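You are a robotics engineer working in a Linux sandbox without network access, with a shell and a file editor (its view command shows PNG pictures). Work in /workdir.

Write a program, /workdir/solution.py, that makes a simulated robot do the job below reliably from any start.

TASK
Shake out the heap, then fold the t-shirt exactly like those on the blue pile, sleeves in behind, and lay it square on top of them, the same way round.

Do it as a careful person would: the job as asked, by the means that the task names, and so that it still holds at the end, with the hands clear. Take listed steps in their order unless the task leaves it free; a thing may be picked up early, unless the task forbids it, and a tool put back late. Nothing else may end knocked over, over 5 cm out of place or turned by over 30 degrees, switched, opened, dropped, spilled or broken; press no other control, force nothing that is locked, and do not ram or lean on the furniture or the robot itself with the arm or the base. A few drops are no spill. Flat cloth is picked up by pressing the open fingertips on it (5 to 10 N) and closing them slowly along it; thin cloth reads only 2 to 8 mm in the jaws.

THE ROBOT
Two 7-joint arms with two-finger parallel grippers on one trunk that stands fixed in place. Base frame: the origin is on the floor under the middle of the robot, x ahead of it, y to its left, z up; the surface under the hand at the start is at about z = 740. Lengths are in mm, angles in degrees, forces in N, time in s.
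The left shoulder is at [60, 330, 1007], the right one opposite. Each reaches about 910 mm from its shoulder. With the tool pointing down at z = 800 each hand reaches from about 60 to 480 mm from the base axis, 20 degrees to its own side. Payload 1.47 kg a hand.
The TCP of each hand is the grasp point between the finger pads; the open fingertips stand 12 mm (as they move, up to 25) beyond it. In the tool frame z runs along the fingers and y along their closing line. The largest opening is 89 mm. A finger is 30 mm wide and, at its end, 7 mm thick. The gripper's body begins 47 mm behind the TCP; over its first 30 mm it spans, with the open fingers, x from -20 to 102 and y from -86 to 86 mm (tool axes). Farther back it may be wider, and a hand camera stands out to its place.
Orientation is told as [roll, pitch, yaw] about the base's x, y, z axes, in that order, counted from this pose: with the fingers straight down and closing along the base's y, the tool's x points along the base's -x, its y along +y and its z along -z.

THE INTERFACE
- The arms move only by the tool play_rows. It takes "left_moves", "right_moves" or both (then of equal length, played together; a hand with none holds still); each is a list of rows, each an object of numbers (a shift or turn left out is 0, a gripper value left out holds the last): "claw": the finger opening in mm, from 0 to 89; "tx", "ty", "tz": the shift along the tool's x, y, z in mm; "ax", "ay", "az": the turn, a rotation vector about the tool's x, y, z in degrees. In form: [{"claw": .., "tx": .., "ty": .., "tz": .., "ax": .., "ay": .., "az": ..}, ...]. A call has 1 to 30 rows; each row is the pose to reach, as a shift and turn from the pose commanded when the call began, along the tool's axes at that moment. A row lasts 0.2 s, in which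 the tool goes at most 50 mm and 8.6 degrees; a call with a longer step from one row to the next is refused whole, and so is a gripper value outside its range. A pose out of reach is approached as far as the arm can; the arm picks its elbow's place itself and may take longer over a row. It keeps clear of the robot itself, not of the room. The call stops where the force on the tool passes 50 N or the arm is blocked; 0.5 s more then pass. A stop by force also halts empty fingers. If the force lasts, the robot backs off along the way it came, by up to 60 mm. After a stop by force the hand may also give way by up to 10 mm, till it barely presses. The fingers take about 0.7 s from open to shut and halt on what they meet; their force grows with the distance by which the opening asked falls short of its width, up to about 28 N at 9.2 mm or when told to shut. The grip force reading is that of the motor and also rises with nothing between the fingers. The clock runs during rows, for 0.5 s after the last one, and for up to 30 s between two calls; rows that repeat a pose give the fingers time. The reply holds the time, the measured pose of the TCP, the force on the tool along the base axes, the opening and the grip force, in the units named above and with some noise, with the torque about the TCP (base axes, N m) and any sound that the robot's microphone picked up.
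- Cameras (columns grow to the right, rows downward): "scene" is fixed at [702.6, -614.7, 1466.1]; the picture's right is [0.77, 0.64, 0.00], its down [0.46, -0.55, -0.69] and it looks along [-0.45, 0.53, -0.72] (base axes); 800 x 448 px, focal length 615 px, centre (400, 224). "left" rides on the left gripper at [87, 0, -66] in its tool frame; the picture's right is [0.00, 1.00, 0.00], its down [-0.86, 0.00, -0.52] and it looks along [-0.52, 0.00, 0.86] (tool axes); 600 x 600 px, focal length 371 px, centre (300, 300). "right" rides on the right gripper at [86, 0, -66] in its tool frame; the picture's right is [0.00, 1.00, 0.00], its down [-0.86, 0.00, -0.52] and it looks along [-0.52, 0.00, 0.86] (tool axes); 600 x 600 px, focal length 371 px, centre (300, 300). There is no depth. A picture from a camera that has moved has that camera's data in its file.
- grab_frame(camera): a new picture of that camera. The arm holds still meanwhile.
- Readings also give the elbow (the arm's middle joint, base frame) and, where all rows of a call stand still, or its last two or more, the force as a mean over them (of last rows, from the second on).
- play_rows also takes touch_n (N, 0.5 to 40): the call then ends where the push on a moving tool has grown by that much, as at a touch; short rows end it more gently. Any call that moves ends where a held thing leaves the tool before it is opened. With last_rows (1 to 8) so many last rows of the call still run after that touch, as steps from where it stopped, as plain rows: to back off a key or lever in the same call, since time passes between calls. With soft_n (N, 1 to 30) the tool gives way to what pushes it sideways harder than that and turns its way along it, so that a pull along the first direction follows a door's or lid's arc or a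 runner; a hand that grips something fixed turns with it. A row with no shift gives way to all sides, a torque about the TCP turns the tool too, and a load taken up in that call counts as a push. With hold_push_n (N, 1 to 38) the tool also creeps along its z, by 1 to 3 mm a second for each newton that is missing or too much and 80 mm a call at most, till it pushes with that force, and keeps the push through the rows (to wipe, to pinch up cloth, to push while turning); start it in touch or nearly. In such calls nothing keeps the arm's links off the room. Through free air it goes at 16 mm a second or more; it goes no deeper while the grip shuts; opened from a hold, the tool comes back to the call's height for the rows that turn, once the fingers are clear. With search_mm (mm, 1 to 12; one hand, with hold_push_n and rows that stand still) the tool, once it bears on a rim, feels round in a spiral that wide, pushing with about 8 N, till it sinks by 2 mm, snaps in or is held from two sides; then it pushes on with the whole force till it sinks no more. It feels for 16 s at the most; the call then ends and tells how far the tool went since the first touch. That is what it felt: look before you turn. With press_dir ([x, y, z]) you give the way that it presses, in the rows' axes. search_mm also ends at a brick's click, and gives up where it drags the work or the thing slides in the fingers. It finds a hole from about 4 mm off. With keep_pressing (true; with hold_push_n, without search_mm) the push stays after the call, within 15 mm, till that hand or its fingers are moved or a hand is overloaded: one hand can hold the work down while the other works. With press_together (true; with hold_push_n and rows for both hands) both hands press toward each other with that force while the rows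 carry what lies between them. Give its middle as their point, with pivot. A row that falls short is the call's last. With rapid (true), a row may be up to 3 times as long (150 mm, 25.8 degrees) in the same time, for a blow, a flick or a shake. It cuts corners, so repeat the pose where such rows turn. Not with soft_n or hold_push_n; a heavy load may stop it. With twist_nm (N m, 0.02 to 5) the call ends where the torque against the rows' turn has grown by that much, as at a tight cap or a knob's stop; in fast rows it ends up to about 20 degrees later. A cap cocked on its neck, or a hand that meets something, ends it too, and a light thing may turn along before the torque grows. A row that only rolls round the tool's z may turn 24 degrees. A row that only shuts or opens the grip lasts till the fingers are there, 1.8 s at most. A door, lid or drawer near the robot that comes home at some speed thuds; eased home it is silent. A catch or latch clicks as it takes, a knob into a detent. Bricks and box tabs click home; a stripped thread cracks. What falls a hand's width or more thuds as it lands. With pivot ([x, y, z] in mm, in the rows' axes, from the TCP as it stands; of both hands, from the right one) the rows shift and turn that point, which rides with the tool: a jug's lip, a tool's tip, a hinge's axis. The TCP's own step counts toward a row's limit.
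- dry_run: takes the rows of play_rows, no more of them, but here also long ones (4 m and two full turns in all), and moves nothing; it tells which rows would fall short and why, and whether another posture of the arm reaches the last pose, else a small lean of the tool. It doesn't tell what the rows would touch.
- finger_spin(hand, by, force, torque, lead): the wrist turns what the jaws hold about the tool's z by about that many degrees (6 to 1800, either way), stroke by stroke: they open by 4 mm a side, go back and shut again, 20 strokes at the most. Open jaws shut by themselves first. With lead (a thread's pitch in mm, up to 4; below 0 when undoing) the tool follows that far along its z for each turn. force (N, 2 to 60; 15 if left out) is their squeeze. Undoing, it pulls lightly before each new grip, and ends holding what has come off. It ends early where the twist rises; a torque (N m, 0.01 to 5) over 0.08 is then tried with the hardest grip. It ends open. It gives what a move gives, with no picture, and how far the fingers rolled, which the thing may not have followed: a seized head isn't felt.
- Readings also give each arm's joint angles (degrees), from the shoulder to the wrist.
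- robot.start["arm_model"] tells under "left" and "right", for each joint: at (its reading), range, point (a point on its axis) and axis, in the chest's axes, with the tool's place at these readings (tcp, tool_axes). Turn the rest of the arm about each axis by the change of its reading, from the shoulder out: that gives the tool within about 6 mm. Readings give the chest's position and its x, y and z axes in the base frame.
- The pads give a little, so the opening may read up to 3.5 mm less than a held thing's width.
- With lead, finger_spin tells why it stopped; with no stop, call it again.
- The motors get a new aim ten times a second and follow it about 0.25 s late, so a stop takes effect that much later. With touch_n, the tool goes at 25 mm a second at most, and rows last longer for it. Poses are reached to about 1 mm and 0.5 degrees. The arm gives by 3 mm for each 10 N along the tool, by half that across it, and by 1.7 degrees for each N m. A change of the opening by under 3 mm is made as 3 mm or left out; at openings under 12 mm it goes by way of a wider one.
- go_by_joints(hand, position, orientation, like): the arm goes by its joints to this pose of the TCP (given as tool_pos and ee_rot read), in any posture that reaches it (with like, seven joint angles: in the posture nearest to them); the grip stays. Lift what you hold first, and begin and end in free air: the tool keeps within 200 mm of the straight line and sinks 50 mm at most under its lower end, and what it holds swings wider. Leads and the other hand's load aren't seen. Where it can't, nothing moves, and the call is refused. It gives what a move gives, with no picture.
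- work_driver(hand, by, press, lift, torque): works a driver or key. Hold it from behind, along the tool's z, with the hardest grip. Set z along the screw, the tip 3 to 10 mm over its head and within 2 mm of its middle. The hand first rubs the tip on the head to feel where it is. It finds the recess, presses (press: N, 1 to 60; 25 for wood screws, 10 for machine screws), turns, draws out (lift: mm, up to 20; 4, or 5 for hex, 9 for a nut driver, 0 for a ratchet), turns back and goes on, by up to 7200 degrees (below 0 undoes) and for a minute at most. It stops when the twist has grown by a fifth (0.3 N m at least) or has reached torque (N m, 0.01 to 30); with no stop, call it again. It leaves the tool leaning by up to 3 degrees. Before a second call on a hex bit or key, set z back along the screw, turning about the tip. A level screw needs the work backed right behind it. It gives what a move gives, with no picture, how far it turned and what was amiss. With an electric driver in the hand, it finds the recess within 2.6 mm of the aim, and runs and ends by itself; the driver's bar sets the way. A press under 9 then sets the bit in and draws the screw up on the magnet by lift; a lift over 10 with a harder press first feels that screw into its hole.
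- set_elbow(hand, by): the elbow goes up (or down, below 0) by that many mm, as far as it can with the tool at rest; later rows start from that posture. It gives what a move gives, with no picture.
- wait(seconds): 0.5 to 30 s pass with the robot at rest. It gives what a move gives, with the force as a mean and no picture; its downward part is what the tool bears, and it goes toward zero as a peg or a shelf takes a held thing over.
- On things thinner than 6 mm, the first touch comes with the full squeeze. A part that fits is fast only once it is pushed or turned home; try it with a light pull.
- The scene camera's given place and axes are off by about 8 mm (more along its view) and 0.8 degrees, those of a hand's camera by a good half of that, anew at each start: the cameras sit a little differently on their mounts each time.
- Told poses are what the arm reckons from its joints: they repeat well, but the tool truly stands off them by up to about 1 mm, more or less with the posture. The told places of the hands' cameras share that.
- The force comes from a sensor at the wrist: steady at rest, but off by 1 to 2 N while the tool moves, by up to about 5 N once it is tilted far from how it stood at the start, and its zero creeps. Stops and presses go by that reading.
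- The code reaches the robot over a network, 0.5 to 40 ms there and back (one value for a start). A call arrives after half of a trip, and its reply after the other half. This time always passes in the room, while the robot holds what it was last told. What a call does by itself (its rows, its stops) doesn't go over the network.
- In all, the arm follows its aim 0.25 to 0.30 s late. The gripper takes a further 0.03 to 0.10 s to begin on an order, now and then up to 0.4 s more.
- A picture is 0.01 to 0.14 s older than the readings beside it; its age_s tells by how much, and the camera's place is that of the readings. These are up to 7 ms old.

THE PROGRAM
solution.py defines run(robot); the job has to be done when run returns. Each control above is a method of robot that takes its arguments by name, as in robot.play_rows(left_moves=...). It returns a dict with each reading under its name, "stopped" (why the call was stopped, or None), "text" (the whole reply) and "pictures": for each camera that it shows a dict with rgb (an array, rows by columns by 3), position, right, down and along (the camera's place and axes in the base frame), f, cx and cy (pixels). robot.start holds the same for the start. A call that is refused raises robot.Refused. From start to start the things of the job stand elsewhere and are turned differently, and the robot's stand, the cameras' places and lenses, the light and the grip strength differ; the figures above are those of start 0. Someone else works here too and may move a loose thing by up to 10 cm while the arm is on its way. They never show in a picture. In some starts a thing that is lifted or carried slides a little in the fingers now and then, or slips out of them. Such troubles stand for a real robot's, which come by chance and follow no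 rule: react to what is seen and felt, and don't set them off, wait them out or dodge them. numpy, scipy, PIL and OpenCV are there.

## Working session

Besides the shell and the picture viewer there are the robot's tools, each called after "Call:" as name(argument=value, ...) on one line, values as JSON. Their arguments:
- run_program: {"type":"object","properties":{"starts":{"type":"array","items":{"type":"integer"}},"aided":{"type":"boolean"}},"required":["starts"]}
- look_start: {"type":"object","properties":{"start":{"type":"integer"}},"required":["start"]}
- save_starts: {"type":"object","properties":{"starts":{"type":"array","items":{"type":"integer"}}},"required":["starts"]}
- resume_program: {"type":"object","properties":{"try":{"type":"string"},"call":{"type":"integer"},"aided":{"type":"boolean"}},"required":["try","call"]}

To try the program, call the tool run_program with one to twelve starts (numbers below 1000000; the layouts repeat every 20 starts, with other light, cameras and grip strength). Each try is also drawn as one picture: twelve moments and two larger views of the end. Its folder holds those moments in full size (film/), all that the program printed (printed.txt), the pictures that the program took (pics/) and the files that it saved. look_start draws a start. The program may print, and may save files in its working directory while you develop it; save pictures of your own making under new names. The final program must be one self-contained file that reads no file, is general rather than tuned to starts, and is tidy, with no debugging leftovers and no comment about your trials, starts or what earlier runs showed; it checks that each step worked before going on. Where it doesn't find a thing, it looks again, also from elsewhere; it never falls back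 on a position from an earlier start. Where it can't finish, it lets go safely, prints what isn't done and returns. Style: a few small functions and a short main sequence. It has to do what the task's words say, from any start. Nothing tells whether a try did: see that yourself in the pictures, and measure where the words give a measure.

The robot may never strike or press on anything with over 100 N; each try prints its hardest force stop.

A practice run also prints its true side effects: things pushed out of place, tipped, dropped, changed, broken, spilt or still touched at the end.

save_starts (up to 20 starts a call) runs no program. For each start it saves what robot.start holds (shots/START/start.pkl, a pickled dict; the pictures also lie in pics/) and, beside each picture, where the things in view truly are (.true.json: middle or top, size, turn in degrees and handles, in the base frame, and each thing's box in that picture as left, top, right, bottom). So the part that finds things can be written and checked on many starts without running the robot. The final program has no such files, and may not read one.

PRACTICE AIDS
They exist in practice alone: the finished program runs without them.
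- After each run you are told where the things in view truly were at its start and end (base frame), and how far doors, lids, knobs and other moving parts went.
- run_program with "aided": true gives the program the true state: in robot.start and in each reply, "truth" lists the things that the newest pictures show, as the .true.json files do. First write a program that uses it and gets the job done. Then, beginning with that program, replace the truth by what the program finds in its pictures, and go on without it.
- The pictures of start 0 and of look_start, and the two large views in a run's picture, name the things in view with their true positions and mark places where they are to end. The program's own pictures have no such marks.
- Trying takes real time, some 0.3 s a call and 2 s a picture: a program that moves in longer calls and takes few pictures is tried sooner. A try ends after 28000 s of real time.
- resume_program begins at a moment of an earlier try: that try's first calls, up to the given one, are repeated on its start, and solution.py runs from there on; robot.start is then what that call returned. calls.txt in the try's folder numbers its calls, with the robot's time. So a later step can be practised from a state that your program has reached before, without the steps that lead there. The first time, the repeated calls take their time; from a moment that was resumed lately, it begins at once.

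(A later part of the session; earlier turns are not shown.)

```bash
cd /workdir; cat dev/src/c_arms.py dev/src/d_scene.py
```

```text
# ---------------------------------------------------------------- arms

class Arms:
    def __init__(self, robot):
        self.robot, self.last = robot, robot.start

    def pose(self, hand):
        turn = Rot.from_euler("xyz", self.last[hand + "_ee_rot"], degrees=True).as_matrix()
        return np.array(self.last[hand + "_tool_pos"], float), turn @ DOWN

    def tip(self, hand):
        p, R = self.pose(hand)
        return p + to_tips(R) - [0, 0, TABLE]

    def holds(self, hand):
        return 1 < self.last[hand + "_gripper_width"] < 25

    def check_hold(self, hands):
        if not all(map(self.holds, hands)):
            raise Mishap("the shirt slipped out of the fingers")

    def call(self, control, **arguments):
        try:
            self.last = control(**arguments)
        except self.robot.Refused as refusal:
            raise Mishap(f"a move was refused: {refusal}") from refusal

    def travel(self, hand, p, R):
        """Go by the joints, into the plain elbow-up posture."""
        turn = Rot.from_matrix(R @ DOWN).as_euler("xyz", degrees=True)
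        self.call(self.robot.go_by_joints, hand=hand, position=p.tolist(), orientation=turn.tolist(), like=[0, 0, 0, 80, 0, 80, 0])
        note(self, "joints", [hand])  #dbg

    def play(self, paths, claw=None, **how):
        """Play a list of poses for each hand, a row a pose, with one opening for all rows or one for each."""
        count = max(map(len, paths.values()))
        claws = np.empty((count, 0)) if claw is None else np.broadcast_to(claw, count)[:, None]
        for first in range(0, count, 30):
            moves = {}
            for hand, path in paths.items():
                p0, R0 = self.pose(hand)
                rows = [[*(p - p0) @ R0, *Rot.from_matrix(R0.T @ R).as_rotvec(degrees=True), *opening]
                        for (p, R), opening in list(zip(path, claws))[first:first + 30]]
                moves[hand + "_moves"] = [dict(zip(("tx", "ty", "tz", "ax", "ay", "az", "claw"), map(float, row))) for row in rows]
            self.call(self.robot.play_rows, **moves, **how)
            note(self, " ".join(how) + ("" if claw is None else f" claw{claw}"), list(paths))  #dbg
            if self.last["stopped"] and "touch_n" in how:
                return
            if self.last["stopped"]:
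                raise Mishap(self.last["stopped"])

    def move(self, ways, step=44, slack=15, **how):
        """Move the hands together through their lists of poses, in straight lines."""
        now = {hand: self.pose(hand) for hand in ways}
        paths = {hand: [] for hand in ways}
        for poses in zip(*ways.values()):
            goal = dict(zip(ways, poses))
            shift = {hand: goal[hand][0] - now[hand][0] for hand in ways}
            turn = {hand: Rot.from_matrix(now[hand][1].T @ goal[hand][1]).as_rotvec() for hand in ways}
            n = 1 + int(max(max(np.linalg.norm(shift[hand]) / step, np.linalg.norm(turn[hand]) / np.radians(7.3)) for hand in ways))
            for hand, (p, R) in now.items():
                paths[hand] += [(p + shift[hand] * k / n, R @ Rot.from_rotvec(turn[hand] * k / n).as_matrix()) for k in range(1, n + 1)]
            now = goal
        self.play(paths, **how)
        if "touch_n" not in how and any(distances(self.pose(hand)[0], now[hand][0]) > slack for hand in ways):
            log("SHORT", [l for l in self.last["text"].splitlines() if "short" in l], [self.last[h + "_joint angles"] for h in ways])  #dbg
            raise Mishap("a hand fell short of its aim")

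    def move_both(self, poses, **how):
        self.move({hand: [pair[hand] for pair in poses] for hand in HANDS}, **how)

    def park(self, hand, pose):
        """Go to a pose in free air with open fingers, and there untwist the arm if its posture has drifted."""
        self.move({hand: [pose]}, slack=60, claw=89)
        if abs(self.last[hand + "_joint angles"][2]) > 80:
            log("UNTWIST", hand, self.last[hand + "_joint angles"])  #dbg
            self.travel(hand, *pose)
            log("UNTWISTED", hand, self.last[hand + "_joint angles"])  #dbg

    def shift(self, shifts, **how):
        self.move({hand: [(self.pose(hand)[0] + d, self.pose(hand)[1])] for hand, d in shifts.items()}, **how)

    def grip(self, hands, claw, **how):
        self.play({hand: [self.pose(hand)] for hand in hands}, claw, **how)

    def pinch(self, goals, opening, above=40):
        """Press the open fingertips on the cloth at each hand's place, and shut them along it."""
        for hand, (xy, R) in reversed(goals.items()):
            h = above + 40 if in_reach(hand, *tips(xy, above + 40, R), 635) else above
            self.move({hand: [tips(xy, h, R)]}, claw=opening)
        self.move({hand: [tips(xy, above, R)] for hand, (xy, R) in goals.items()})
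        for hand, (xy, R) in goals.items():
            self.move({hand: [tips(xy, -15, R)]}, touch_n=3)
            claws = [*range(opening - 14, 15, -14), 0]
            self.play({hand: [self.pose(hand)] * len(claws)}, claws, hold_push_n=7, press_dir=(-R[2]).tolist())
        if any(self.last[hand + "_grasp_force"] < 15 for hand in goals):
            self.grip(goals, 0)
        if not all(map(self.holds, goals)):
            self.let_go(goals)
            raise Missed("the fingers did not get hold of the shirt")

    def shake(self, hands, times, drop=120):
        poses = {hand: self.pose(hand) for hand in hands}
        self.play({hand: ([(p - [0, 0, drop], R)] * 2 + [(p, R)] * 2) * times for hand, (p, R) in poses.items()}, rapid=True)
        self.check_hold(hands)

    def let_go(self, hands, opening=36):
        self.grip(hands, opening)
        self.shift({hand: ([0, 0, 40] - 50 * self.pose(hand)[1][:, 2]) * (self.tip(hand)[2] < 200) for hand in hands}, slack=60)


# ---------------------------------------------------------------- the table and what is on it

class Scene:
    """Finds the pile, the free part of the table and the shirt with the right hand's camera."""

    def __init__(self, arms):
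        self.arms, self.error = arms, np.zeros(6)
        arms.travel("left", *tips((300, 520), 340, ori(30, 10)))
        arms.travel("right", *tips((408, -150), 565, ori(0, 20)))
        self.top = 40.0
        self.find_pile([(408, -150), (408, -20), (408, -350)])
        self.calibrate()
        self.find_pile_again()
        self.find_room()

    def look(self, xy, h=565, R=ori(0, 20)):
        self.arms.park("right", tips(xy, h, R))
        got = self.arms.robot.grab_frame(camera="right")
        keep(got, corrected(got["pictures"]["right"], self.error), h)  #dbg
        return corrected(got["pictures"]["right"], self.error)

    def find_pile(self, viewpoints):
        """The pile is the squarest blue patch of a folded shirt's size that has a print on top."""
        for xy in viewpoints:
            pic = self.look(xy)
            top, foot = plan_view(pic, self.top), plan_view(pic, 0)
            self.colour = np.nanmedian(foot[60:280], axis=(0, 1))
            best = 0.72
            for patch in blobs(cloth_mask(top, self.colour) & cloth_mask(foot, self.colour)):
                printed = PLACES[patch & print_mask(top)]
                if len(printed) > 300 and not np.isnan(top[ndi.binary_dilation(patch, iterations=3)]).any():
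                    frame, size = box_of(patch, heading(PLACES[patch].mean(0) - printed.mean(0)))
                    fill = patch.sum() * MM ** 2 / size.prod()
                    log("pile?", frame.origin, frame.collar, size, fill)  #dbg
                    if fill > best and 150 < size.min() and size.max() < 300:
                        best, self.pile, self.size, self.pile_mask = fill, frame, size + 10, patch
            if best > 0.72:
                return
        raise Mishap("the pile was not found")

    def find_pile_again(self):
        self.arms.park("left", tips((300, 520), 340, ori(30, 10)))
        self.find_pile([(408, min(self.pile.origin[1] - 170, -40)), (408, -150), (408, -20)])

    def calibrate(self):
        """Find how the camera sits on its mount, and the pile's height, from several views of its print."""
        middle, views = self.pile.origin, []
        near = np.array([middle[0] - 20, min(middle[1], 80)])
        for face, tilt, h, dy in ((-40, 25, 300, 0), (40, 25, 300, 0), (120, 25, 300, -50), (40, 10, 450, -100)):
            pic = self.look(near + [0, dy], h, ori(face, tilt))
            printed = PLACES[print_mask(plan_view(pic, self.top)) & (distances(PLACES, middle) < 115)]
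            if len(printed) > 300:
                views.append((pic, project(pic, np.r_[printed.mean(0), TABLE + self.top]), len(printed)))
        whole = 0.85 * max((area for _, _, area in views), default=0)
        views = [(pic, pixel) for pic, pixel, area in views if area > whole]

        def misfit(x):
            errors = [(project(corrected(pic, x), x[6:]) - pixel) / 0.4 for pic, pixel in views]
            return np.r_[np.ravel(errors), x[:3] / 0.5, x[3:6] / 5]

        if len(views) >= 3:
            fit = least_squares(misfit, np.r_[np.zeros(6), middle, TABLE + self.top])
            log("calibration", len(views), fit.x, fit.cost)  #dbg
            if fit.cost < 25:
                self.error, self.top = fit.x[:6], fit.x[8] - TABLE

    def find_room(self):
        """The table's near edge, and how far it is free to the left and to the right of the heap."""
        x, y = np.moveaxis(PLACES, 2, 0)
        self.left = y[self.pile_mask].min() - 18
        view = plan_view(self.look((408, min(self.left - 280, -300))), 0)
        bare = distances(view, self.colour) < 0.035
        self.edge = x[:, 0][np.argmax(bare[:, (y[0] < self.left) & (y[0] > self.left - 500)].mean(1) > 0.5)]
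        other = ~bare & ~np.isnan(view[..., 0]) & (x > self.edge + 20) & (x < self.edge + 590)
        self.right = self.left - 850
        cloth = blobs(cloth_mask(view, self.colour) & (y < self.left) & (y > self.left - 600))
        for thing in blobs(ndi.binary_opening(other & ~ndi.binary_dilation(sum(cloth, np.zeros(GRID)), iterations=12), iterations=2), 150):
            if y[thing].mean() > self.left - 300:
                self.left = min(self.left, y[thing].min())
            else:
                self.right = max(self.right, y[thing].max())
        self.near = max(self.edge + 60, 272)  # as near to the robot as the hands lay things down
        log("room", self.edge, self.left, self.right)  #dbg

    def shirt(self, aside=270, h=6):
        """The patch that the shirt covers on the level h, and the places where its print shows."""
        self.arms.park("left", tips((380, self.left + 330), 340, ori(-15, 10)))
        room = (PLACES[..., 0] > self.edge - 20) & (PLACES[..., 1] > self.right + 10)
        for dy in (aside, 150, 450):
            view = plan_view(self.look((self.near + 128, min(self.left - dy, -140))), h)
            patches = sorted(blobs(cloth_mask(view, self.colour) & room), key=lambda patch: np.sum(patch & ~self.pile_mask))
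            for patch in patches[:-1]:
                if (patch & self.pile_mask).any():
                    self.pile_mask, self.left = patch, min(self.left, PLACES[patch][:, 1].min())
            rest = blobs(patches[-1] & ~ndi.binary_dilation(self.pile_mask, iterations=5)) if patches else []
            if rest:
                mask = max(rest, key=np.sum)
                return mask, marks_on(mask, view)
        raise Mishap("the shirt was not found")

    def free(self, P):
        """Those of the places at which the fingers have room."""
        room = (P[:, 0] > self.edge + 12) & (P[:, 1] < self.left - 20)
        return P[room] if room.sum() > 500 else P
```

```bash
cd /workdir; cat dev/src/e_spread.py
```

```text
# ---------------------------------------------------------------- shaking out

def string_out(arms, scene, xy, points_to, above):
    """Hang the shirt up by one tip, shake it and draw it out along the table; returns where that tip ends."""
    out = outward("right", xy)
    face = out + wrap(points_to - out, 180)
    arms.pinch({"right": (xy, pinch_aim("right", xy, face))}, 50, above)
    x, y = scene.near + 170, min(scene.left - 70, -130)
    start = max(y - 490, scene.right + 130)
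    arms.move({"right": [aim("right", xy, 4 * above + 70, face), aim("right", np.array([x, y - 280]), 560, -30)]})
    arms.shake(["right"], 2)
    arms.move({"right": [aim("right", np.array([x, y]), h, -30) for y, h in ((start, 540), (y - 330, 340), (y, 30))]})
    arms.let_go(["right"])
    return np.array([[x, y]])


def spanned(x, y, h, half, face=-90):
    return {hand: aim(hand, np.array([x, y + side * half]), h, face) for hand, side in zip(HANDS, (1, -1))}


def stretch_out(arms, scene, ends, opening):
    """Shake the shirt by two places (the left hand's first) and lay it down toward the robot; returns where they end."""
    turn = wrap(heading(ends[1] - ends[0]) + 90)
    face = max(turn, -35) - 90
    arms.pinch({hand: (xy, pinch_aim(hand, xy, face)) for hand, xy in zip(HANDS, ends)}, opening)
    lifted = {hand: aim(hand, 0.85 * xy + 0.15 * np.mean(ends, 0), 130, face) for hand, xy in zip(HANDS, ends)}
    x, y, half, face = scene.near, scene.left - 290, min(0.47 * distances(*ends), 185), face - turn
    arms.move_both([lifted, spanned(x + 170, y, 490, half, face)])
    arms.shake(HANDS, 1)
    arms.shift({"left": [0, 265 - half, 0], "right": [0, half - 265, 0]}, touch_n=2.5)
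    half = (arms.tip("left") - arms.tip("right"))[1] / 2 - 4
    log("SPAN", 2 * half, turn)  #dbg
    arms.move_both([spanned(x + 170, y, 490, half - 6, face)])
    arms.shake(HANDS, 1)
    by_hem = abs(half - (BODY - 15)) < 15
    y = scene.left - max(half + 45, 238)
    way = ((310, 470), (425, 440), (425, 395), (25, 25), (0, 12)) if by_hem else ((360, 370), (240, 240), (20, 25))
    arms.move_both([spanned(x + dx, y, h, half, face) for dx, h in way])
    if by_hem:  # the half open fingers wipe the hem's edge flat
        arms.grip(HANDS, 16)
        arms.shift({hand: [-30, 0, 5] for hand in HANDS})
    arms.let_go(HANDS)
    return np.array([[x, y + side * half] for side in (1, -1)])


def holds_by_hem(P, face_up, frame, half):
    """Pairs of places by which to hold a shirt whose hem lies spread, the most promising first."""
    U = frame.uv(P)
    corner = {side: frame.xy([side * (half - 14), -10]) for side in (1, -1)}
    yield (corner[-1], corner[1]) if face_up else (corner[1], corner[-1])  # held so, it lands face up
    for side in sorted(corner, key=lambda side: -corner[side][1]):  # held by a side, it lands with its hem in reach
        u = side * (half - 25)
        yield corner[side], frame.xy([u, max(ends_at(U, u)[0] + 20, -350)])
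    yield from permutations(tip_of(P, U @ [side, -0.3])[0] for side in (1, -1))


def holds_by_apex(P):
    """After a stretch along a diagonal: the corner that hung down, with its neighbour along the hem or the shoulders."""
    apex = tip_of(P, P[:, 0])[0]
    ends = [tip_of(P, P @ [-0.3, side])[0] for side in (1, -1)]
    thin, thick = sorted(ends, key=lambda end: np.sum(distances(P, end) < 110))
    chord = Frame(thin, heading(thin - apex))
    U = chord.uv(P) * [-np.sign(chord.uv(thick)[0]), 1]
    bulge = [U[abs(U[:, 1] - v) < 6, 0].max(initial=-99) for v in np.linspace(0.3, 1, 8) * distances(thin, apex)]
    log("chord", distances(thin, apex), bulge)  #dbg
    along_hem = 1.1 * BODY < distances(thin, apex) < 2 * BODY and 0 < min(bulge) and max(bulge) < 35
    return [sorted([end, apex], key=lambda xy: -xy[1]) for end in ((thin, thick) if along_hem else (thick, thin))]


def can_hold(ends):
    """Whether the left hand can take the first place while the right hand takes the second."""
    way = ends[0] - ends[1]
    return abs(wrap(heading(way) - 90)) < 108 and np.linalg.norm(way) > 190 and distances(ends[0], SHOULDER["left"][:2]) < 845


def lies_open(mask):
    """The shirt's frame, if it lies open with its collar away from the robot."""
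    frame, misfit = fit_outline(mask, Frame(PLACES[mask].mean(0) + [LENGTH / 2, 0], 0))
    U = frame.uv(PLACES[mask])
    sleeves = [extent(U, side, 85, 115) for side in (1, -1)]
    lengths = [ends_at(U, u)[1] for u in (-130, 0, 130)]
    log("open", misfit, sleeves, lengths)  #dbg
    return frame if misfit < 14 and min(sleeves) > BODY and LENGTH - 40 < min(lengths) and np.ptp(lengths) < 28 else None


def regrasp(arms, scene, P, face_up, held, stretches):
    """Shake the shirt once more, by the places that bring it nearest to lying open; returns where they end."""
    far = tip_of(P, distances(P, held.mean(0)))
    hem = find_hem(P) if 0 < stretches < 7 else None
    holds = []
    if hem:
        holds = holds_by_hem(P, face_up, *hem)
    elif 0 < stretches < 3:
        holds = holds_by_apex(P)
    elif stretches == 0 and distances(far[0], held[0]) > 330:
        holds = [(tip_of(P, distances(P, far[0]))[0], far[0])]
    holds = list(holds); pick = next((k for k, e in enumerate(holds) if can_hold(e)), None)  #dbg
    log("STATE", "s" if pick is None else ("HTTVV"[pick] if hem else "Rr"[pick] if stretches else "S"), face_up, hem and (hem[0].origin.round(), round(hem[0].collar), round(hem[1])))  #dbg
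    for ends in filter(can_hold, holds):
        return stretch_out(arms, scene, ends, 40 if hem else 50)
    return string_out(arms, scene, *far, 70 if stretches < 0 else 45)


def shake_out(arms, scene):
    """Regrasp and shake the shirt until it lies open and face up, with its collar away from the robot."""
    stretches = -1  # how often it was stretched since it was strung out; below 0 while it is a heap
    for count in range(STEPS):
        mask, marks = scene.shirt()
        face_up = len(marks) > 100
        frame = lies_open(mask) if stretches > 0 and face_up else None
        if frame:
            return frame
        P = scene.free(PLACES[mask])
        if stretches < 0:
            held = P.mean(0, keepdims=True) + min(30 * count, 150) * unit(137 * count)  # another tip at each try
        try:
            held = regrasp(arms, scene, P, face_up, held, stretches)
            stretches = max(stretches, 0) + 1 if len(held) == 2 else 0
        except Mishap as trouble:
            log("MISHAP", trouble)  #dbg
            put_down(arms, scene)
            stretches = -1
    raise Mishap("the shirt does not come to lie open")


def put_down(arms, scene):
    """Open both hands; what hangs from them is first lowered onto the free part of the table."""
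    if any(arms.holds(hand) and arms.tip(hand)[2] > 120 for hand in HANDS):
        arms.move_both([spanned(scene.near + 170, scene.left - 290, h, 110) for h in (470, 90)])
    arms.let_go(HANDS)
```

```bash
cd /workdir; cat dev/src/f_fold.py dev/src/z_dbg.py; cat dev/build.py; cat /tmp/v.py /tmp/h.py /tmp/x.py /tmp/s.py
```

```text
# ---------------------------------------------------------------- folding and stacking

def fold_behind(arms, scene, guess, side, width):
    """Pinch up both ends of the fold line on the left (-1) or right (1), and lay them down outward.

    That side and its sleeve hang from the line and so come to lie behind. Returns the shirt's frame.
    """
    mask, _ = scene.shirt(scene.left - guess.origin[1])
    frame, misfit = fit_outline(mask, guess, -np.inf if side < 0 else -60)
    U = frame.uv(PLACES[mask])
    log("side", side, frame.origin, frame.collar, misfit, frame.uv(_).mean(0), [(round(extent(U, -1, v, v + 20)), round(extent(U, 1, v, v + 20))) for v in range(40, 420, 60)], "neck", truth_uv(frame))  #dbg
    if misfit > 20 or abs(extent(U, side, 240, 300) - BODY) > 25:
        raise Mishap("the shirt does not lie straight for folding")
    hem, shoulder = (side * (width / 2 - inside) for inside in V["lines"][side > 0])
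    ends = {"left": np.array([hem, ends_at(U, hem)[1] - V["inset"]]), "right": np.array([shoulder, ends_at(U, shoulder)[0] + 15])}
    R = {hand: pinch_aim(hand, frame.xy(ends[hand]), frame.collar, tilt) for hand, tilt in zip(HANDS, (0, 20))}
    # The first fold draws the shirt to the left, where the left hand reaches the second one.
    pull = max(min(scene.left - 25, -110) - frame.xy([-width / 2, LENGTH / 2])[1], 30) if side < 0 else -V["loss"]

    def line(out, h):
        return {hand: tips(frame.xy(ends[hand] + [side * out, 0]), h, R[hand]) for hand in HANDS}

    arms.travel("right", *line(0, 220)["right"])
    arms.travel("left", *tips((300, -100), 220, R["left"]))
    arms.pinch({hand: (frame.xy(ends[hand]), R[hand]) for hand in HANDS}, V["open"])
    H = V["H"][side > 0]
    top = pull - V["slope"] * (H - 18)
    arms.move_both([line(0.15 * top, 50)], step=20)
    arms.shift({hand: np.r_[unit(frame.collar), 0] * way for hand, way in zip(HANDS, (-12, 33))}, touch_n=2)
    for hand in HANDS:
        ends[hand][1] = frame.uv(arms.tip(hand)[:2])[1]
    arms.move_both([line(0.35 * top, 0.6 * H), line(top, H), line(pull, 18)], step=20)
    arms.check_hold(HANDS)
    arms.grip(HANDS, 22)
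    arms.move_both([line(pull + 10, 28), line(pull + 15, 90)], step=20)
    return Frame(frame.xy([side * pull, 0]), frame.collar)


def find_strip(scene, width):
    """The shirt with both sides folded: its frame from the collar end, and its places in that frame."""
    mask, marks = scene.shirt(130, 8)
    frame, size = box_of(mask, 0)
    frame = Frame(frame.xy([0, -size[1] / 2]), frame.collar)
    U = frame.uv(PLACES[mask])
    log("box", frame.origin, frame.collar, size, frame.uv(marks).mean(0), [(round(extent(U, -1, v, v + 20)), round(extent(U, 1, v, v + 20))) for v in range(40, 420, 60)], "neck", truth_uv(frame))  #dbg
    if abs(size[0] - width + 15) > 30 or abs(size[1] - LENGTH) > 35 or len(marks) < 100:
        raise Mishap("the sides did not fold to the width of those on the pile")
    return frame, U


def stack(arms, scene, size):
    """Lift the shirt across its middle, so that the lower half hangs behind, and lay it on the pile."""
    scene.find_pile_again()
    frame, U = find_strip(scene, size[0])
    if V.get("stop"): return  #dbg
    fold = size[1] + V["dv"]
    across = {hand: side * (extent(U, side, fold - 20, fold + 20) - 22) for hand, side in zip(HANDS, (-1, 1))}
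    pile, top, hang, stop = scene.pile, scene.top, fold - 15, size[1] / 2 - V["stop_at"]
    roll = np.clip((pile.origin[1] - 30) / 7, -5, V["roll"])
    tools = side_by_side(frame.collar, roll)
    arms.pinch({hand: (frame.xy([u, fold]), tools[hand]) for hand, u in across.items()}, 54)

    def holding(on, v, h, tilt=32, lean=0, spread=8):
        tools = side_by_side(on.collar, roll, tilt, lean)
        return {hand: tips(on.xy([u + np.sign(u) * spread, v]), h, tools[hand]) for hand, u in across.items()}

    # While the shirt hangs, the fingers tilt further inward, which keeps its side folds shut.
    first, shut = stop - 14 - hang, 32 + V["cup"]
    arms.move_both([holding(frame, fold - 5, 50, spread=0), holding(frame, fold - 15, 100, shut),
                    holding(frame, fold - 40, top + hang + 40, shut), holding(pile, first, top + hang + 40, shut)], step=22)
    arms.check_hold(HANDS)
    snap(arms)  #dbg
    arms.move_both([holding(pile, first, top + hang + 5, shut), holding(pile, stop - 90, top + 89, shut, 5),
                    holding(pile, stop - 30, top + 29, lean=8), holding(pile, stop, top + 24, lean=8)], step=20)
    arms.check_hold(HANDS)
    arms.grip(HANDS, 20)
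    arms.move_both([holding(pile, stop + 12, top + 28, lean=8)])
    arms.let_go(HANDS, 20)
    arms.move_both([holding(pile, 0, top + 170)], slack=100)


def check_stack(arms, scene):
    """Seen from above, nothing may stand out from the pile, and the print has to lie along its middle."""
    arms.park("left", tips((300, 520), 340, ori(30, 10)))
    pic = scene.look((scene.pile.origin[0] - 20, min(scene.pile.origin[1], 80)), 420, ori(0, 20))
    view = plan_view(pic, scene.top + 18)
    near = max(blobs(cloth_mask(view, scene.colour)), key=lambda patch: np.sum(patch & scene.pile_mask))
    U = scene.pile.uv(PLACES[near])
    beyond = (abs(U) - scene.size / 2).max()
    printed = scene.pile.uv(PLACES[print_mask(plan_view(pic, scene.top + 30)) & near])
    log("CHECK", beyond, U.min(0), U.max(0), len(printed), len(printed) and printed.mean(0), scene.size)  #dbg
    log("RESULT", result(scene.pile))  #dbg
    if beyond > 25 or len(printed) < 300 or abs(printed[:, 0].mean()) > 25:
        raise Mishap("the shirt does not lie square on the pile")


def with_retries(step, *args):
    """Do a step, looking anew and trying again while the fingers miss the cloth."""
    for _ in range(2):
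        with suppress(Missed):
            return step(*args)
        log("MISSED")  #dbg
    return step(*args)


def run(robot):
    arms = Arms(robot)
    scene = Scene(arms)
    size = scene.size
    for _ in range(2):
        try:
            frame = shake_out(arms, scene)
            for side in (-1, 1):
                frame = with_retries(fold_behind, arms, scene, frame, side, size[0])
            with_retries(stack, arms, scene, size)
            check_stack(arms, scene)
            return
        except Mishap as trouble:
            log("RESTART", trouble)  #dbg
            put_down(arms, scene)
            return  #dbg


import time, builtins, traceback
_log = open("log.txt", "w", buffering=1)
_S = dict(n=0, t0=time.time(), truth=None)
def _r(v):
    if isinstance(v, (np.ndarray, float, np.floating)): return np.round(v, 2).tolist()
    if isinstance(v, (list, tuple)): return [_r(x) for x in v]
    if isinstance(v, dict): return {k: _r(x) for k, x in v.items()}
    return v
def log(*a):
    builtins.print(*map(_r, a), file=_log)
def note(arms, what, hands):
    l = arms.last
    _S["n"] += 1
    log(f"#{_S['n']} [{time.time()-_S['t0']:.0f}s {l['time_s']:.0f}] {what} {str(l['stopped'] or '')[:110].replace('the force on the tool changed by as much as was asked','touch')}", *[f"| {h[0]} {arms.tip(h).round().astype(int).tolist()} F{l[h+'_wrist_force']} w{l[h+'_gripper_width']} g{l[h+'_grasp_force']:.0f} j{l[h+'_joint angles'][6]:.0f}" for h in hands])
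def keep(got, pic, h):
    _S["n"] += 1
    t = next((t for t in got.get("truth") or [] if "own_corners" in t), None)
    _S["truth"] = got.get("truth")
    log(f"#{_S['n']} look", t and (t["own_corners"], t["neck"], t["lies_open"], t["top_z"]))
    u, v = project(pic, np.dstack([PLACES, np.full(GRID, TABLE + (6 if h > 500 else 45))])).astype("f4") - 0.5
    out = cv2.remap(pic["rgb"], u, v, cv2.INTER_LINEAR)
    cv2.imwrite(f"raw_{_S['n']:03d}.png", out[..., ::-1])
    if t:
        for k, p in enumerate(t["own_corners"] + [t["neck"]]):
            i, j = ((np.array(p[:2]) - ORIGIN) / MM).astype(int)
            cv2.circle(out, (int(j), int(i)), 4, [(255, 0, 0), (255, 0, 0), (255, 255, 0), (255, 255, 0), (255, 255, 255)][k], 1)
    cv2.imwrite(f"plan_{_S['n']:03d}.png", out[..., ::-1])
def result(pile):
    T = _S["truth"] or []
    t = next((t for t in T if "own_corners" in t), None)
    p = max((t for t in T if t["name"].startswith("folded")), key=lambda t: t["centre"][2], default=None)
    if not (t and p): return T
    f = Frame(p["centre"][:2], p["yaw"] + 90)
    return dict(corners=f.uv(np.array(t["corners"])[:, :2]).round(), neck=f.uv(t["neck"][:2]).round(), own=f.uv(np.array(t["own_corners"])[:, :2]).round(), top=t["top_z"], est=[f.uv(pile.origin).round(), round(wrap(pile.collar - f.collar))])
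_run = run
def run(robot):
    try:
        _run(robot)
    except Exception:
        log(traceback.format_exc())
        print("EXC")

def truth_uv(frame):
    t = next((t for t in _S["truth"] or [] if "own_corners" in t), None)
    return t and frame.uv(t["neck"][:2]).round()
def snap(arms):
    got = arms.robot.grab_frame(camera="scene"); _S["n"] += 1
    cv2.imwrite(f"snap_{_S['n']:03d}.png", got["pictures"]["scene"]["rgb"][..., ::-1])
    t = next((t for t in got.get("truth") or [] if "own_corners" in t), None)
    if t:
        C = np.array(t["own_corners"]); a, b = arms.tip("left"), arms.tip("right"); f = Frame((a + b)[:2] / 2, heading(b - a) + 90)
        log("SNAP half", distances(a, b) / 2, np.c_[f.uv(C[:, :2]), C[:, 2] - TABLE - a[2]].round())
import sys, glob, re
src = "".join(open(f).read() for f in sorted(glob.glob("/workdir/dev/src/[a-y]_*.py")))
if sys.argv[1:] == ["final"]:
    src = "".join(l for l in src.splitlines(True) if "#dbg" not in l)
    src = re.sub(r"except (\w+) as trouble:\n(?=(?:(?!trouble).*\n){4})", r"except \1:\n", src)
else:
    src += open("/workdir/dev/src/z_dbg.py").read()
    for f in sys.argv[1:]: src += open(f).read()
compile(src, "solution.py", "exec")
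open("/workdir/solution.py", "w").write(src)
print(len(src.splitlines()), "lines")
import os
_k = int(os.getcwd().split("start")[-1])
STEPS = 12
V = dict(open=32, H=(150, 115), loss=12, slope=1, lines=[((9, 19), (19, 10)), ((12, 24), (22, 15))][_k % 2], dv=8, stop_at=16)
log("VAR", V)

def _init(self, arms):
    self.arms, self.error, self.top = arms, np.array([-0.36, -0.69, -0.66, 4.14, 0.57, -5.25]), 779.78 - TABLE
    self.pile, self.size = Frame([373.64, 11.85], -7.28), np.array([176.82, 218.23]) + 10
    self.pile_mask = (abs(self.pile.uv(PLACES)) < self.size / 2).all(2)
    self.edge, self.left, self.right = [182.0, -104.0, -830.0]; self.near = max(self.edge + 60, 272)
    self.colour = np.array([0.3030927835051546, 0.36764705882352944, 0.32786885245901637])
Scene.__init__ = _init
import os
RUN = int(os.path.basename(os.getcwd())[:3])
V = dict(open=32, H=(150, 115), loss=5, slope=1, lines=((13, 16), (15, 10)), dv=8, stop_at=16, cup=15, roll=15, inset=12)
def _run(robot):
    arms = Arms(robot); scene = Scene(arms); size = scene.size
    if STAGE < 1:
        mask, marks = scene.shirt(); log("side -1 [0, -336]")
        regrasp(arms, scene, scene.free(PLACES[mask]), True, np.zeros((2, 2)), 3)
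    frame = Frame([650, -336], 0) if STAGE < 2 else Frame([641, -235], 0)
    for side in (-1, 1)[max(STAGE - 1, 0):]:
        frame = fold_behind(arms, scene, frame, side, size[0])
    stack(arms, scene, size)
    if not V.get('stop'): check_stack(arms, scene)
STAGE={50: 0, 51: 1}[RUN]
V.update({50: dict(), 51: dict(inset=25)}[RUN]); log(V)
```

```bash
cd /workdir; ls; ls runs 2>/dev/null | tail -5; d=$(ls -d */050_start37 2>/dev/null || ls -d 050_start37); echo $d; cat $d/calls.txt | tail -75; cut -c1-250 $d/log.txt; cat dev/show.py dev/summ.py
```

```text
dev
pics
runs
shots
solution.py
start0
047_start37
048_start37
049_start37
050_start37
051_start37
runs/050_start37
97 213.4 s play_rows
98 215.9 s play_rows
99 222.1 s play_rows
100 222.8 s play_rows
101 226.8 s play_rows
102 229.3 s play_rows
103 231.5 s play_rows
104 232.2 s play_rows
105 234.0 s play_rows
106 239.4 s play_rows
107 240.3 s play_rows
108 241.1 s play_rows
109 242.3 s play_rows
110 243.5 s play_rows
111 246.5 s play_rows
112 249.7 s play_rows
113 249.7 s grab_frame
114 251.8 s go_by_joints
115 253.8 s go_by_joints
116 255.4 s play_rows
117 257.1 s play_rows
118 258.0 s play_rows
119 260.5 s play_rows
120 266.9 s play_rows
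121 269.3 s play_rows
122 271.9 s play_rows
123 272.6 s play_rows
124 273.9 s play_rows
125 275.6 s play_rows
126 279.6 s play_rows
127 280.6 s play_rows
128 282.3 s play_rows
129 285.1 s play_rows
130 288.4 s play_rows
131 288.4 s grab_frame
132 290.5 s go_by_joints
133 293.0 s go_by_joints
134 294.4 s play_rows
135 297.0 s play_rows
136 297.9 s play_rows
137 300.3 s play_rows
138 302.9 s play_rows
139 305.3 s play_rows
140 311.7 s play_rows
141 312.5 s play_rows
142 314.4 s play_rows
143 316.2 s play_rows
144 319.6 s play_rows
145 320.6 s play_rows
146 322.2 s play_rows
147 326.9 s play_rows
148 330.1 s play_rows
149 330.1 s grab_frame
150 332.4 s play_rows
151 333.4 s play_rows
152 333.4 s grab_frame
153 336.8 s play_rows
154 339.9 s play_rows
155 341.4 s play_rows
156 344.0 s play_rows
157 350.7 s play_rows
158 353.2 s play_rows
159 355.8 s play_rows
160 356.6 s play_rows
161 362.3 s play_rows
162 362.4 s grab_frame
163 367.0 s play_rows
164 367.9 s play_rows
165 368.9 s play_rows
166 369.6 s play_rows
167 370.9 s play_rows
168 373.0 s play_rows
169 377.2 s play_rows
170 380.3 s play_rows
171 380.3 s grab_frame
{'open': 32, 'H': [150, 115], 'loss': 5, 'slope': 1, 'lines': [[13, 16], [15, 10]], 'dv': 8, 'stop_at': 16, 'cup': 15, 'roll': 15, 'inset': 12}
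#1 [1s 195]  claw89  | l [380, 226, 340] F[0.3, -0.5, 0.3] w88.8 g0 j5
#2 [2s 196]  claw89  | r [400, -374, 565] F[-0.2, -0.1, -0.2] w88.8 g0 j-0
#3 look [[[231.0, -190.0, 753.0], [220.0, -477.0, 757.0], [551.0, -566.0, 747.0], [557.0, -205.0, 752.0]], [635.0, -336.0, 742.0], 0.91, 771.0]
side -1 [0, -336]
hem 0.98
STATE H True [[221.0, -330.0], 0, 146]
#4 [5s 199]  claw40  | r [229, -462, 79] F[0.2, 0.2, -0.1] w39.7 g0 j65
#5 [7s 203]  claw40  | l [232, -198, 82] F[0.1, -0.1, 0.8] w39.7 g0 j-11
#6 [7s 204]   | l [232, -199, 40] F[-0.2, -0.4, 0.4] w39.7 g0 j-9 | r [230, -463, 40] F[-0.1, 0.3, 0.1] w39.7 g0 j65
#7 [14s 207] touch_n stopped in row 2 (left hand): touch; the commanded pose now li | l [232, -199, 2] F[0.1, -0.5, 1.7] w39.7 g0 j-7
#8 [37s 213] hold_push_n press_dir claw[26, 0]  | l [233, -200, 2] F[1.1, 0.3, 7.0] w8.4 g4 j-8
#9 [46s 216] touch_n stopped in row 2 (right hand): touch; the commanded pose now l | r [231, -462, 1] F[-0.6, 0.2, 2.2] w39.7 g0 j66
#10 [70s 222] hold_push_n press_dir claw[26, 0]  | r [232, -463, 2] F[-0.3, -0.3, 7.1] w5.2 g4 j65
#11 [74s 223]  claw0  | l [233, -200, 3] F[0.9, -0.9, 2.6] w3.6 g21 j-8 | r [232, -463, 2] F[-0.3, -0.3, 7.5] w5.2 g4 j66
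#12 [93s 227]   | l [443, -270, 489] F[-0.2, -0.4, -0.5] w3.6 g22 j-27 | r [442, -517, 487] F[-0.2, 0.5, 0.2] w3.1 g28 j64
#13 [102s 229] rapid  | l [443, -271, 489] F[-0.4, -0.1, -0.4] w3.6 g21 j-27 | r [443, -517, 486] F[-0.1, 0.3, -0.2] w3.6 g28 j64
#14 [109s 232] touch_n stopped in row 1 (left hand): touch; the commanded pose now li | l [442, -248, 489] F[-0.2, -2.3, -0.7] w3.6 g22 j-29 | r [443, -539, 486] F[0.0, 2.2, -0.1] w3.6 g27 j60
SPAN 283.61 -0.39
#15 [112s 232]   | l [443, -258, 491] F[0.0, -0.5, 0.1] w3.6 g22 j-28 | r [441, -530, 490] F[0.0, 0.5, -0.1] w3.1 g28 j62
#16 [117s 234] rapid  | l [443, -258, 491] F[-0.3, -0.4, -0.4] w3.6 g21 j-27 | r [442, -530, 490] F[0.1, 0.7, -0.2] w3.6 g28 j62
#17 [136s 239]   | l [270, -200, 13] F[0.3, -1.9, 0.2] w3.6 g22 j-11 | r [272, -482, 12] F[0.0, 2.0, 0.1] w3.1 g28 j63
#18 [139s 240]  claw16  | l [271, -200, 12] F[0.2, -0.3, 0.2] w15.5 g0 j-11 | r [272, -483, 12] F[0.0, 0.2, -0.1] w16.4 g0 j62
#19 [141s 241]   | l [242, -198, 17] F[-0.3, -0.5, 0.5] w15.5 g0 j-8 | r [242, -482, 17] F[-0.1, 0.2, 0.3] w16.4 g0 j60
#20 [144s 242]  claw36  | l [241, -200, 17] F[0.2, -0.4, 0.1] w35.7 g0 j-8 | r [242, -482, 17] F[0.1, 0.2, 0.2] w35.3 g0 j60
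#21 [146s 244]   | l [241, -200, 108] F[0.0, -0.9, 0.0] w35.7 g0 j-11 | r [242, -482, 107] F[0.0, 0.5, 0.1] w35.7 g0 j60
#22 [147s 246]  claw89  | l [380, 226, 342] F[0.3, -0.7, 0.1] w88.8 g0 j5
#23 [149s 250]  claw89  | r [401, -336, 564] F[-0.3, 0.8, 0.1] w88.8 g0 j3
#24 look [[[249.0, -186.0, 757.0], [239.0, -491.0, 750.0], [543.0, -500.0, 741.0], [582.0, -205.0, 753.0]], [660.0, -347.0, 742.0], 0.89, 767.0]
fit [670.46, -350.7] -1.55 [4.23, 5.36, 5.78, 6.57, 7.51]
side -1 [670.46, -350.7] -1.55 5.78 [1.61, 144.71] [[165, 161], [188, 191], [166, 194], [157, 156], [155, 155], [155, 157], [158, 158]] neck [-3.0, 11.0]
#25 [151s 252] joints  | r [645, -273, 220] F[0.0, 0.4, -0.2] w88.8 g0 j17
#26 [153s 254] joints  | l [300, -100, 220] F[0.0, -0.6, 0.1] w88.8 g0 j60
#27 [154s 255]  claw32  | r [645, -271, 80] F[-0.1, 0.2, 0.0] w31.5 g0 j28
#28 [155s 257]  claw32  | l [264, -259, 80] F[-0.1, -0.6, 0.1] w31.9 g0 j76
#29 [156s 258]   | l [264, -259, 40] F[0.1, -0.5, 0.1] w31.9 g0 j77 | r [645, -273, 40] F[0.0, 0.2, 0.1] w31.5 g0 j32
#30 [164s 260] touch_n stopped in row 2 (left hand): touch; the commanded pose now li | l [265, -261, 3] F[0.2, -0.7, 1.8] w31.9 g0 j78
#31 [192s 267] hold_push_n press_dir claw[18, 0]  | l [264, -261, 2] F[-0.3, 0.4, 7.5] w3.1 g11 j78
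#32 [202s 269] touch_n stopped in row 2 (right hand): touch; the commanded pose now l | r [646, -273, 3] F[0.0, 0.0, 1.3] w31.9 g0 j36
#33 [217s 272] hold_push_n press_dir claw[18, 0]  | r [647, -273, 2] F[-1.2, 0.3, 7.4] w3.6 g29 j36
#34 [221s 273]  claw0  | l [265, -261, 3] F[0.4, -0.6, 1.7] w3.1 g10 j78 | r [647, -273, 2] F[-0.9, 0.3, 7.5] w3.6 g28 j36
#35 [229s 274]   | l [264, -261, 50] F[0.4, -0.7, 0.1] w3.1 g10 j77 | r [643, -274, 45] F[-0.4, 0.1, -0.1] w3.1 g28 j31
#36 [239s 276] touch_n stopped in row 1 (left hand): touch; the commanded pose now li | l [258, -260, 50] F[2.0, -0.7, -0.2] w3.1 g10 j78 | r [661, -275, 46] F[-2.2, 0.4, -0.2] w3.1 g28 j30
#37 [264s 280]   | l [262, -138, 17] F[1.6, -1.0, -0.1] w3.1 g10 j72 | r [665, -150, 19] F[-2.1, 0.0, -0.2] w3.1 g27 j48
#38 [269s 281]  claw22  | l [261, -137, 18] F[0.3, -0.3, 0.2] w22.1 g0 j72 | r [664, -150, 18] F[-0.2, 0.3, -0.1] w22.5 g0 j48
#39 [274s 282]   | l [262, -121, 90] F[0.3, -0.6, -0.1] w22.1 g0 j69 | r [664, -136, 90] F[-0.2, 0.1, 0.0] w22.5 g0 j44
#40 [276s 285]  claw89  | l [382, 225, 339] F[0.4, -0.5, -0.7] w88.8 g0 j10
#41 [279s 288]  claw89  | r [400, -230, 565] F[-0.5, 0.3, 0.1] w88.8 g0 j9
#42 look [[[254.0, -181.0, 742.0], [248.0, -353.0, 752.0], [567.0, -447.0, 742.0], [561.0, -235.0, 749.0]], [669.0, -208.0, 742.0], 0.72, 766.0]
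fit [681.25, -214.23] -2.42 [2.59, 4.33, 5.69, 7.93, 8.51]
side 1 [681.25, -214.23] -2.42 5.69 [2.48, 140.81] [[82, 176], [80, 245], [82, 209], [79, 156], [78, 159], [78, 159], [73, 161]] neck [-6.0, 12.0]
#43 [281s 290] joints  | r [647, -296, 220] F[0.0, 0.4, 0.0] w88.8 g0 j14
#44 [283s 293] joints  | l [300, -99, 220] F[0.0, -0.6, 0.2] w88.8 g0 j59
#45 [284s 294]  claw32  | r [647, -296, 80] F[-0.2, 0.4, 0.2] w32.3 g0 j24
#46 [286s 297]  claw32  | l [262, -277, 82] F[0.1, -0.1, 0.3] w31.5 g0 j75
#47 [287s 298]   | l [261, -274, 38] F[-0.4, 0.4, -0.8] w31.5 g0 j76 | r [647, -297, 39] F[-0.2, -0.4, -0.4] w32.3 g0 j29
#48 [292s 300] touch_n stopped in row 2 (left hand): touch; the commanded pose now li | l [262, -276, 2] F[0.0, -0.9, 1.4] w31.5 g1 j76
#49 [305s 303] hold_push_n press_dir claw[18, 0]  | l [263, -277, 2] F[0.4, -0.2, 6.8] w3.6 g27 j76
#50 [318s 305] touch_n stopped in row 2 (right hand): touch; the commanded pose now l | r [647, -296, 3] F[0.0, 0.2, 1.2] w32.3 g0 j32
#51 [349s 312] hold_push_n press_dir claw[18, 0]  | r [648, -295, 2] F[-1.3, 0.7, 6.9] w3.6 g10 j32
#52 [352s 312]  claw0  | l [263, -277, 3] F[0.1, -0.6, 1.9] w3.6 g28 j76 | r [648, -295, 2] F[-1.5, 0.7, 6.8] w3.6 g11 j32
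#53 [365s 314]   | l [262, -259, 48] F[0.2, -0.6, 0.1] w3.6 g28 j75 | r [646, -282, 45] F[-0.4, 0.4, -0.2] w3.6 g10 j30
#54 [375s 316] touch_n stopped in row 1 (left hand): touch; the commanded pose now li | l [256, -259, 49] F[2.1, -0.5, 0.1] w3.6 g28 j76 | r [667, -282, 45] F[-1.9, 0.6, -0.2] w3.6 g10 j29
#55 [390s 320]   | l [256, -270, 19] F[1.7, -0.2, 0.5] w3.6 g28 j76 | r [667, -292, 18] F[-2.3, 0.6, 0.4] w3.6 g10 j29
#56 [393s 321]  claw22  | l [256, -270, 17] F[-0.2, -0.2, 0.4] w21.6 g0 j76 | r [667, -293, 18] F[-0.2, 0.2, -0.1] w21.6 g0 j29
#57 [396s 322]   | l [254, -285, 90] F[-0.1, -0.3, 0.4] w21.6 g0 j76 | r [666, -308, 90] F[-0.1, 0.2, 0.0] w21.6 g0 j20
#58 [398s 327]  claw89  | l [301, 519, 345] F[0.3, -0.2, -0.2] w88.8 g0 j28
#59 [400s 330]  claw89  | r [407, -158, 563] F[0.2, 0.0, -0.1] w88.4 g0 j18
#60 look [[[267.0, -191.0, 742.0], [271.0, -236.0, 742.0], [591.0, -291.0, 741.0], [567.0, -246.0, 750.0]], [678.0, -222.0, 742.0], 0.47, 768.0]
pile? [370.33, 12.22] -7.43 [176.25, 217.2] 0.86
pile? [473.93, -215.32] 177.94 [156.61, 407.52] 0.95
#61 [402s 332]  claw89  | l [379, 226, 339] F[0.1, 0.0, 0.3] w88.8 g0 j20
#62 [403s 333]  claw89  | r [400, -233, 565] F[-0.2, 0.5, -0.4] w88.4 g0 j5
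#63 look [[[267.0, -191.0, 742.0], [271.0, -236.0, 742.0], [591.0, -291.0, 741.0], [567.0, -246.0, 750.0]], [678.0, -222.0, 742.0], 0.47, 768.0]
box [691.53, -225.14] -1.96 [163.92, 429.54] [7.54, 141.73] [[81, 81], [82, 81], [80, 81], [78, 81], [79, 81], [80, 81], [74, 81]] neck [-3.0, 14.0]
#64 [405s 337]  claw54  | r [453, -279, 80] F[0.0, 0.4, 0.2] w53.5 g0 j-123
#65 [406s 340]  claw54  | l [455, -162, 79] F[-0.2, -0.1, 0.3] w54.0 g0 j-98
#66 [407s 341]   | l [457, -161, 41] F[-0.5, -0.1, 0.3] w54.0 g0 j-103 | r [454, -277, 40] F[-0.2, 0.2, 0.0] w53.5 g0 j-129
#67 [412s 344] touch_n stopped in row 2 (left hand): touch; the commanded pose now li | l [459, -161, 3] F[-0.5, 0.0, 2.2] w54.0 g0 j-108
#68 [441s 351] hold_push_n press_dir claw[40, 26, 0]  | l [459, -162, 4] F[-0.7, 0.5, 6.8] w7.6 g6 j-108
#69 [450s 353] touch_n stopped in row 2 (right hand): touch; the commanded pose now l | r [454, -277, 2] F[-0.3, 0.6, 2.6] w53.5 g0 j-136
#70 [462s 356] hold_push_n press_dir claw[40, 26, 0]  | r [455, -277, 4] F[-0.4, 0.6, 7.0] w6.1 g21 j-137
#71 [466s 357]  claw0  | l [459, -162, 5] F[0.0, -0.3, 2.2] w7.1 g6 j-108 | r [455, -277, 4] F[-0.5, 0.5, 7.0] w6.1 g20 j-137
#72 [500s 362]   | l [514, 57, 300] F[-0.7, -2.4, 0.3] w6.7 g4 j-106 | r [498, -70, 297] F[0.0, 2.5, -0.9] w6.1 g20 j-91
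SNAP half 64.04 [[-44.0, 21.0, -179.0], [39.0, 8.0, -172.0], [8.0, 12.0, -171.0], [-15.0, 14.0, -142.0]]
#74 [523s 367]   | l [283, 89, 64] F[-0.1, -2.8, 0.9] w6.7 g5 j-124 | r [265, -43, 64] F[0.7, 2.8, 0.0] w6.1 g20 j-108
#75 [528s 368]  claw20  | l [283, 89, 64] F[-0.5, 0.1, 0.4] w19.9 g0 j-124 | r [265, -44, 64] F[-0.1, 0.3, -0.2] w19.9 g0 j-109
#76 [531s 369]   | l [270, 90, 68] F[-0.1, 0.0, 0.3] w19.9 g0 j-118 | r [252, -40, 67] F[0.1, 0.1, -0.1] w19.9 g0 j-103
#77 [535s 370]  claw20  | l [270, 90, 68] F[-0.1, -0.1, 0.4] w19.9 g0 j-118 | r [252, -40, 67] F[0.1, 0.2, -0.1] w19.9 g0 j-103
#78 [539s 371]   | l [267, 119, 148] F[-0.2, 0.3, 0.1] w19.9 g0 j-93 | r [243, -65, 150] F[0.0, 0.2, -0.4] w19.9 g0 j-69
#79 [540s 373]   | l [378, 75, 210] F[-0.2, 0.0, 0.6] w19.9 g0 j-93 | r [361, -54, 210] F[0.2, 0.1, -0.1] w19.9 g0 j-77
#80 [542s 377]  claw89  | l [299, 520, 340] F[0.1, 0.3, 0.3] w88.8 g0 j-3
#81 [544s 380]  claw89  | r [350, 11, 420] F[0.0, 0.2, -0.4] w88.8 g0 j33
#82 look [[[423.0, 59.0, 786.0], [415.0, -36.0, 796.0], [423.0, -6.0, 782.0], [410.0, 13.0, 794.0]], [475.0, -1.0, 783.0], 0.31, 820.0]
CHECK 12.42 [-105.54, -116.79] [103.99, 123.52] 626 [11.66, 20.56] [186.25, 227.2]
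RESULT {'corners': [[82.0, 119.0], [108.0, -96.0], [-109.0, -85.0], [-80.0, 115.0]], 'neck': [0.0, -104.0], 'own': [[-53.0, -45.0], [42.0, -49.0], [12.0, -53.0], [-6.0, -38.0]], 'top': 820.0, 'est': [[-0.0, 2.0], 0]}
"""usage: show.py run_start... -> /tmp/m.png: one row a try, with the plan views of the folding and the scene snaps"""
import sys,re
from PIL import Image, ImageDraw
rows=[]
for d in sys.argv[1:]:
    L=open(f'/workdir/runs/{d}/log.txt').read().splitlines(); tiles=[]; last=None; pile=(374,12)
    for l in L:
        m=re.match(r'#(\d+) look',l)
        if m: last=int(m[1])
        n=[float(x) for x in re.findall(r"-?\d+\.?\d*",l)]
        def plan(yc,x0,w,h):
            return Image.open(f'/workdir/runs/{d}/raw_{last:03d}.png').crop((int((yc-w/2+950)/2),int((x0-150)/2),int((yc+w/2+950)/2),int((x0+h-150)/2))).resize((int(w*400/h),400),Image.LANCZOS)
        if l.startswith('side -1'): tiles.append(plan(n[2],190,520,520))
        if l.startswith('side 1'): tiles.append(plan(n[2]-70,190,400,520))
        if l.startswith('box'): tiles.append(plan(n[1],190,300,520))
        if l.startswith('pile?'): pile=n
        if l.startswith('CHECK'): tiles.append(plan(pile[1],pile[0]-170,340,340))
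    M=Image.new('RGB',(sum(t.width for t in tiles) or 1,400)); x=0
    for t in tiles: M.paste(t,(x,0)); x+=t.width
    ImageDraw.Draw(M).text((3,388),d,fill=(255,255,0)); rows.append(M)
W=max(r.width for r in rows); M=Image.new('RGB',(W,400*len(rows)))
for k,r in enumerate(rows): M.paste(r,(0,400*k))
M.save('/tmp/m.png')
import sys,glob,re
for d in sorted(glob.glob(f'/workdir/runs/{sys.argv[1]}_start*'),key=lambda d:int(d.split('start')[1])):
    L=open(d+'/log.txt').read().splitlines()
    seq=[]
    for l in L:
        if l.startswith('STATE'): w=l.split(); seq.append({'None':'-','string':'s','stretch':'S','restretch':'R','hem':'H','mishap':'!'}.get(w[1],w[1])+('' if w[2]=='False' else '^'))
        if l.startswith('SPAN'): seq.append('(%d)'%float(l.split()[1]))
        if l.startswith('side '): seq.append(' F')
        if l.startswith('RESTART'): seq.append(' || ')
    print(d.split('/')[-1],''.join(seq))
    for l in L:
        if re.match(r'room|side|MISHAP|RESTART|MISSED|CHECK|RESULT|Traceback|\w*Error|SHORT|box',l): print('    ',l.replace('.0,',',').replace('.0]',']')[:250])
```

```bash
cd /workdir; sed -i "s/if l.startswith('pile?'): pile=n/if l.startswith('pile?') and n[4]<300: pile=n/" dev/show.py; ls runs/050_start37 runs/050_start37/film; python3 -c "
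from PIL import Image
import glob
p=sorted(glob.glob('runs/050_start37/pics/*right.png'))[-1]; print(p)
a=Image.open(p).resize((800,800),Image.LANCZOS)
s=Image.open(sorted(glob.glob('runs/050_start37/snap*'))[-1]); print(s.size)
M=Image.new('RGB',(1600,800)); M.paste(a,(0,0)); M.paste(s.crop((300,0,700,400)).resize((800,800),Image.LANCZOS),(800,0)); M.save('/tmp/m.png')"
```

```text
runs/050_start37:
calls.txt
film
film.png
log.txt
pics
plan_003.png
plan_024.png
plan_042.png
plan_060.png
plan_063.png
plan_082.png
printed.txt
raw_003.png
raw_024.png
raw_042.png
raw_060.png
raw_063.png
raw_082.png
snap_073.png
solution.py

runs/050_start37/film:
00_194s.png
01_204s.png
02_216s.png
03_242s.png
04_255s.png
05_269s.png
06_285s.png
07_300s.png
08_316s.png
09_353s.png
10_362s.png
11_380s.png
runs/050_start37/pics/210_right.png
(800, 448)
```

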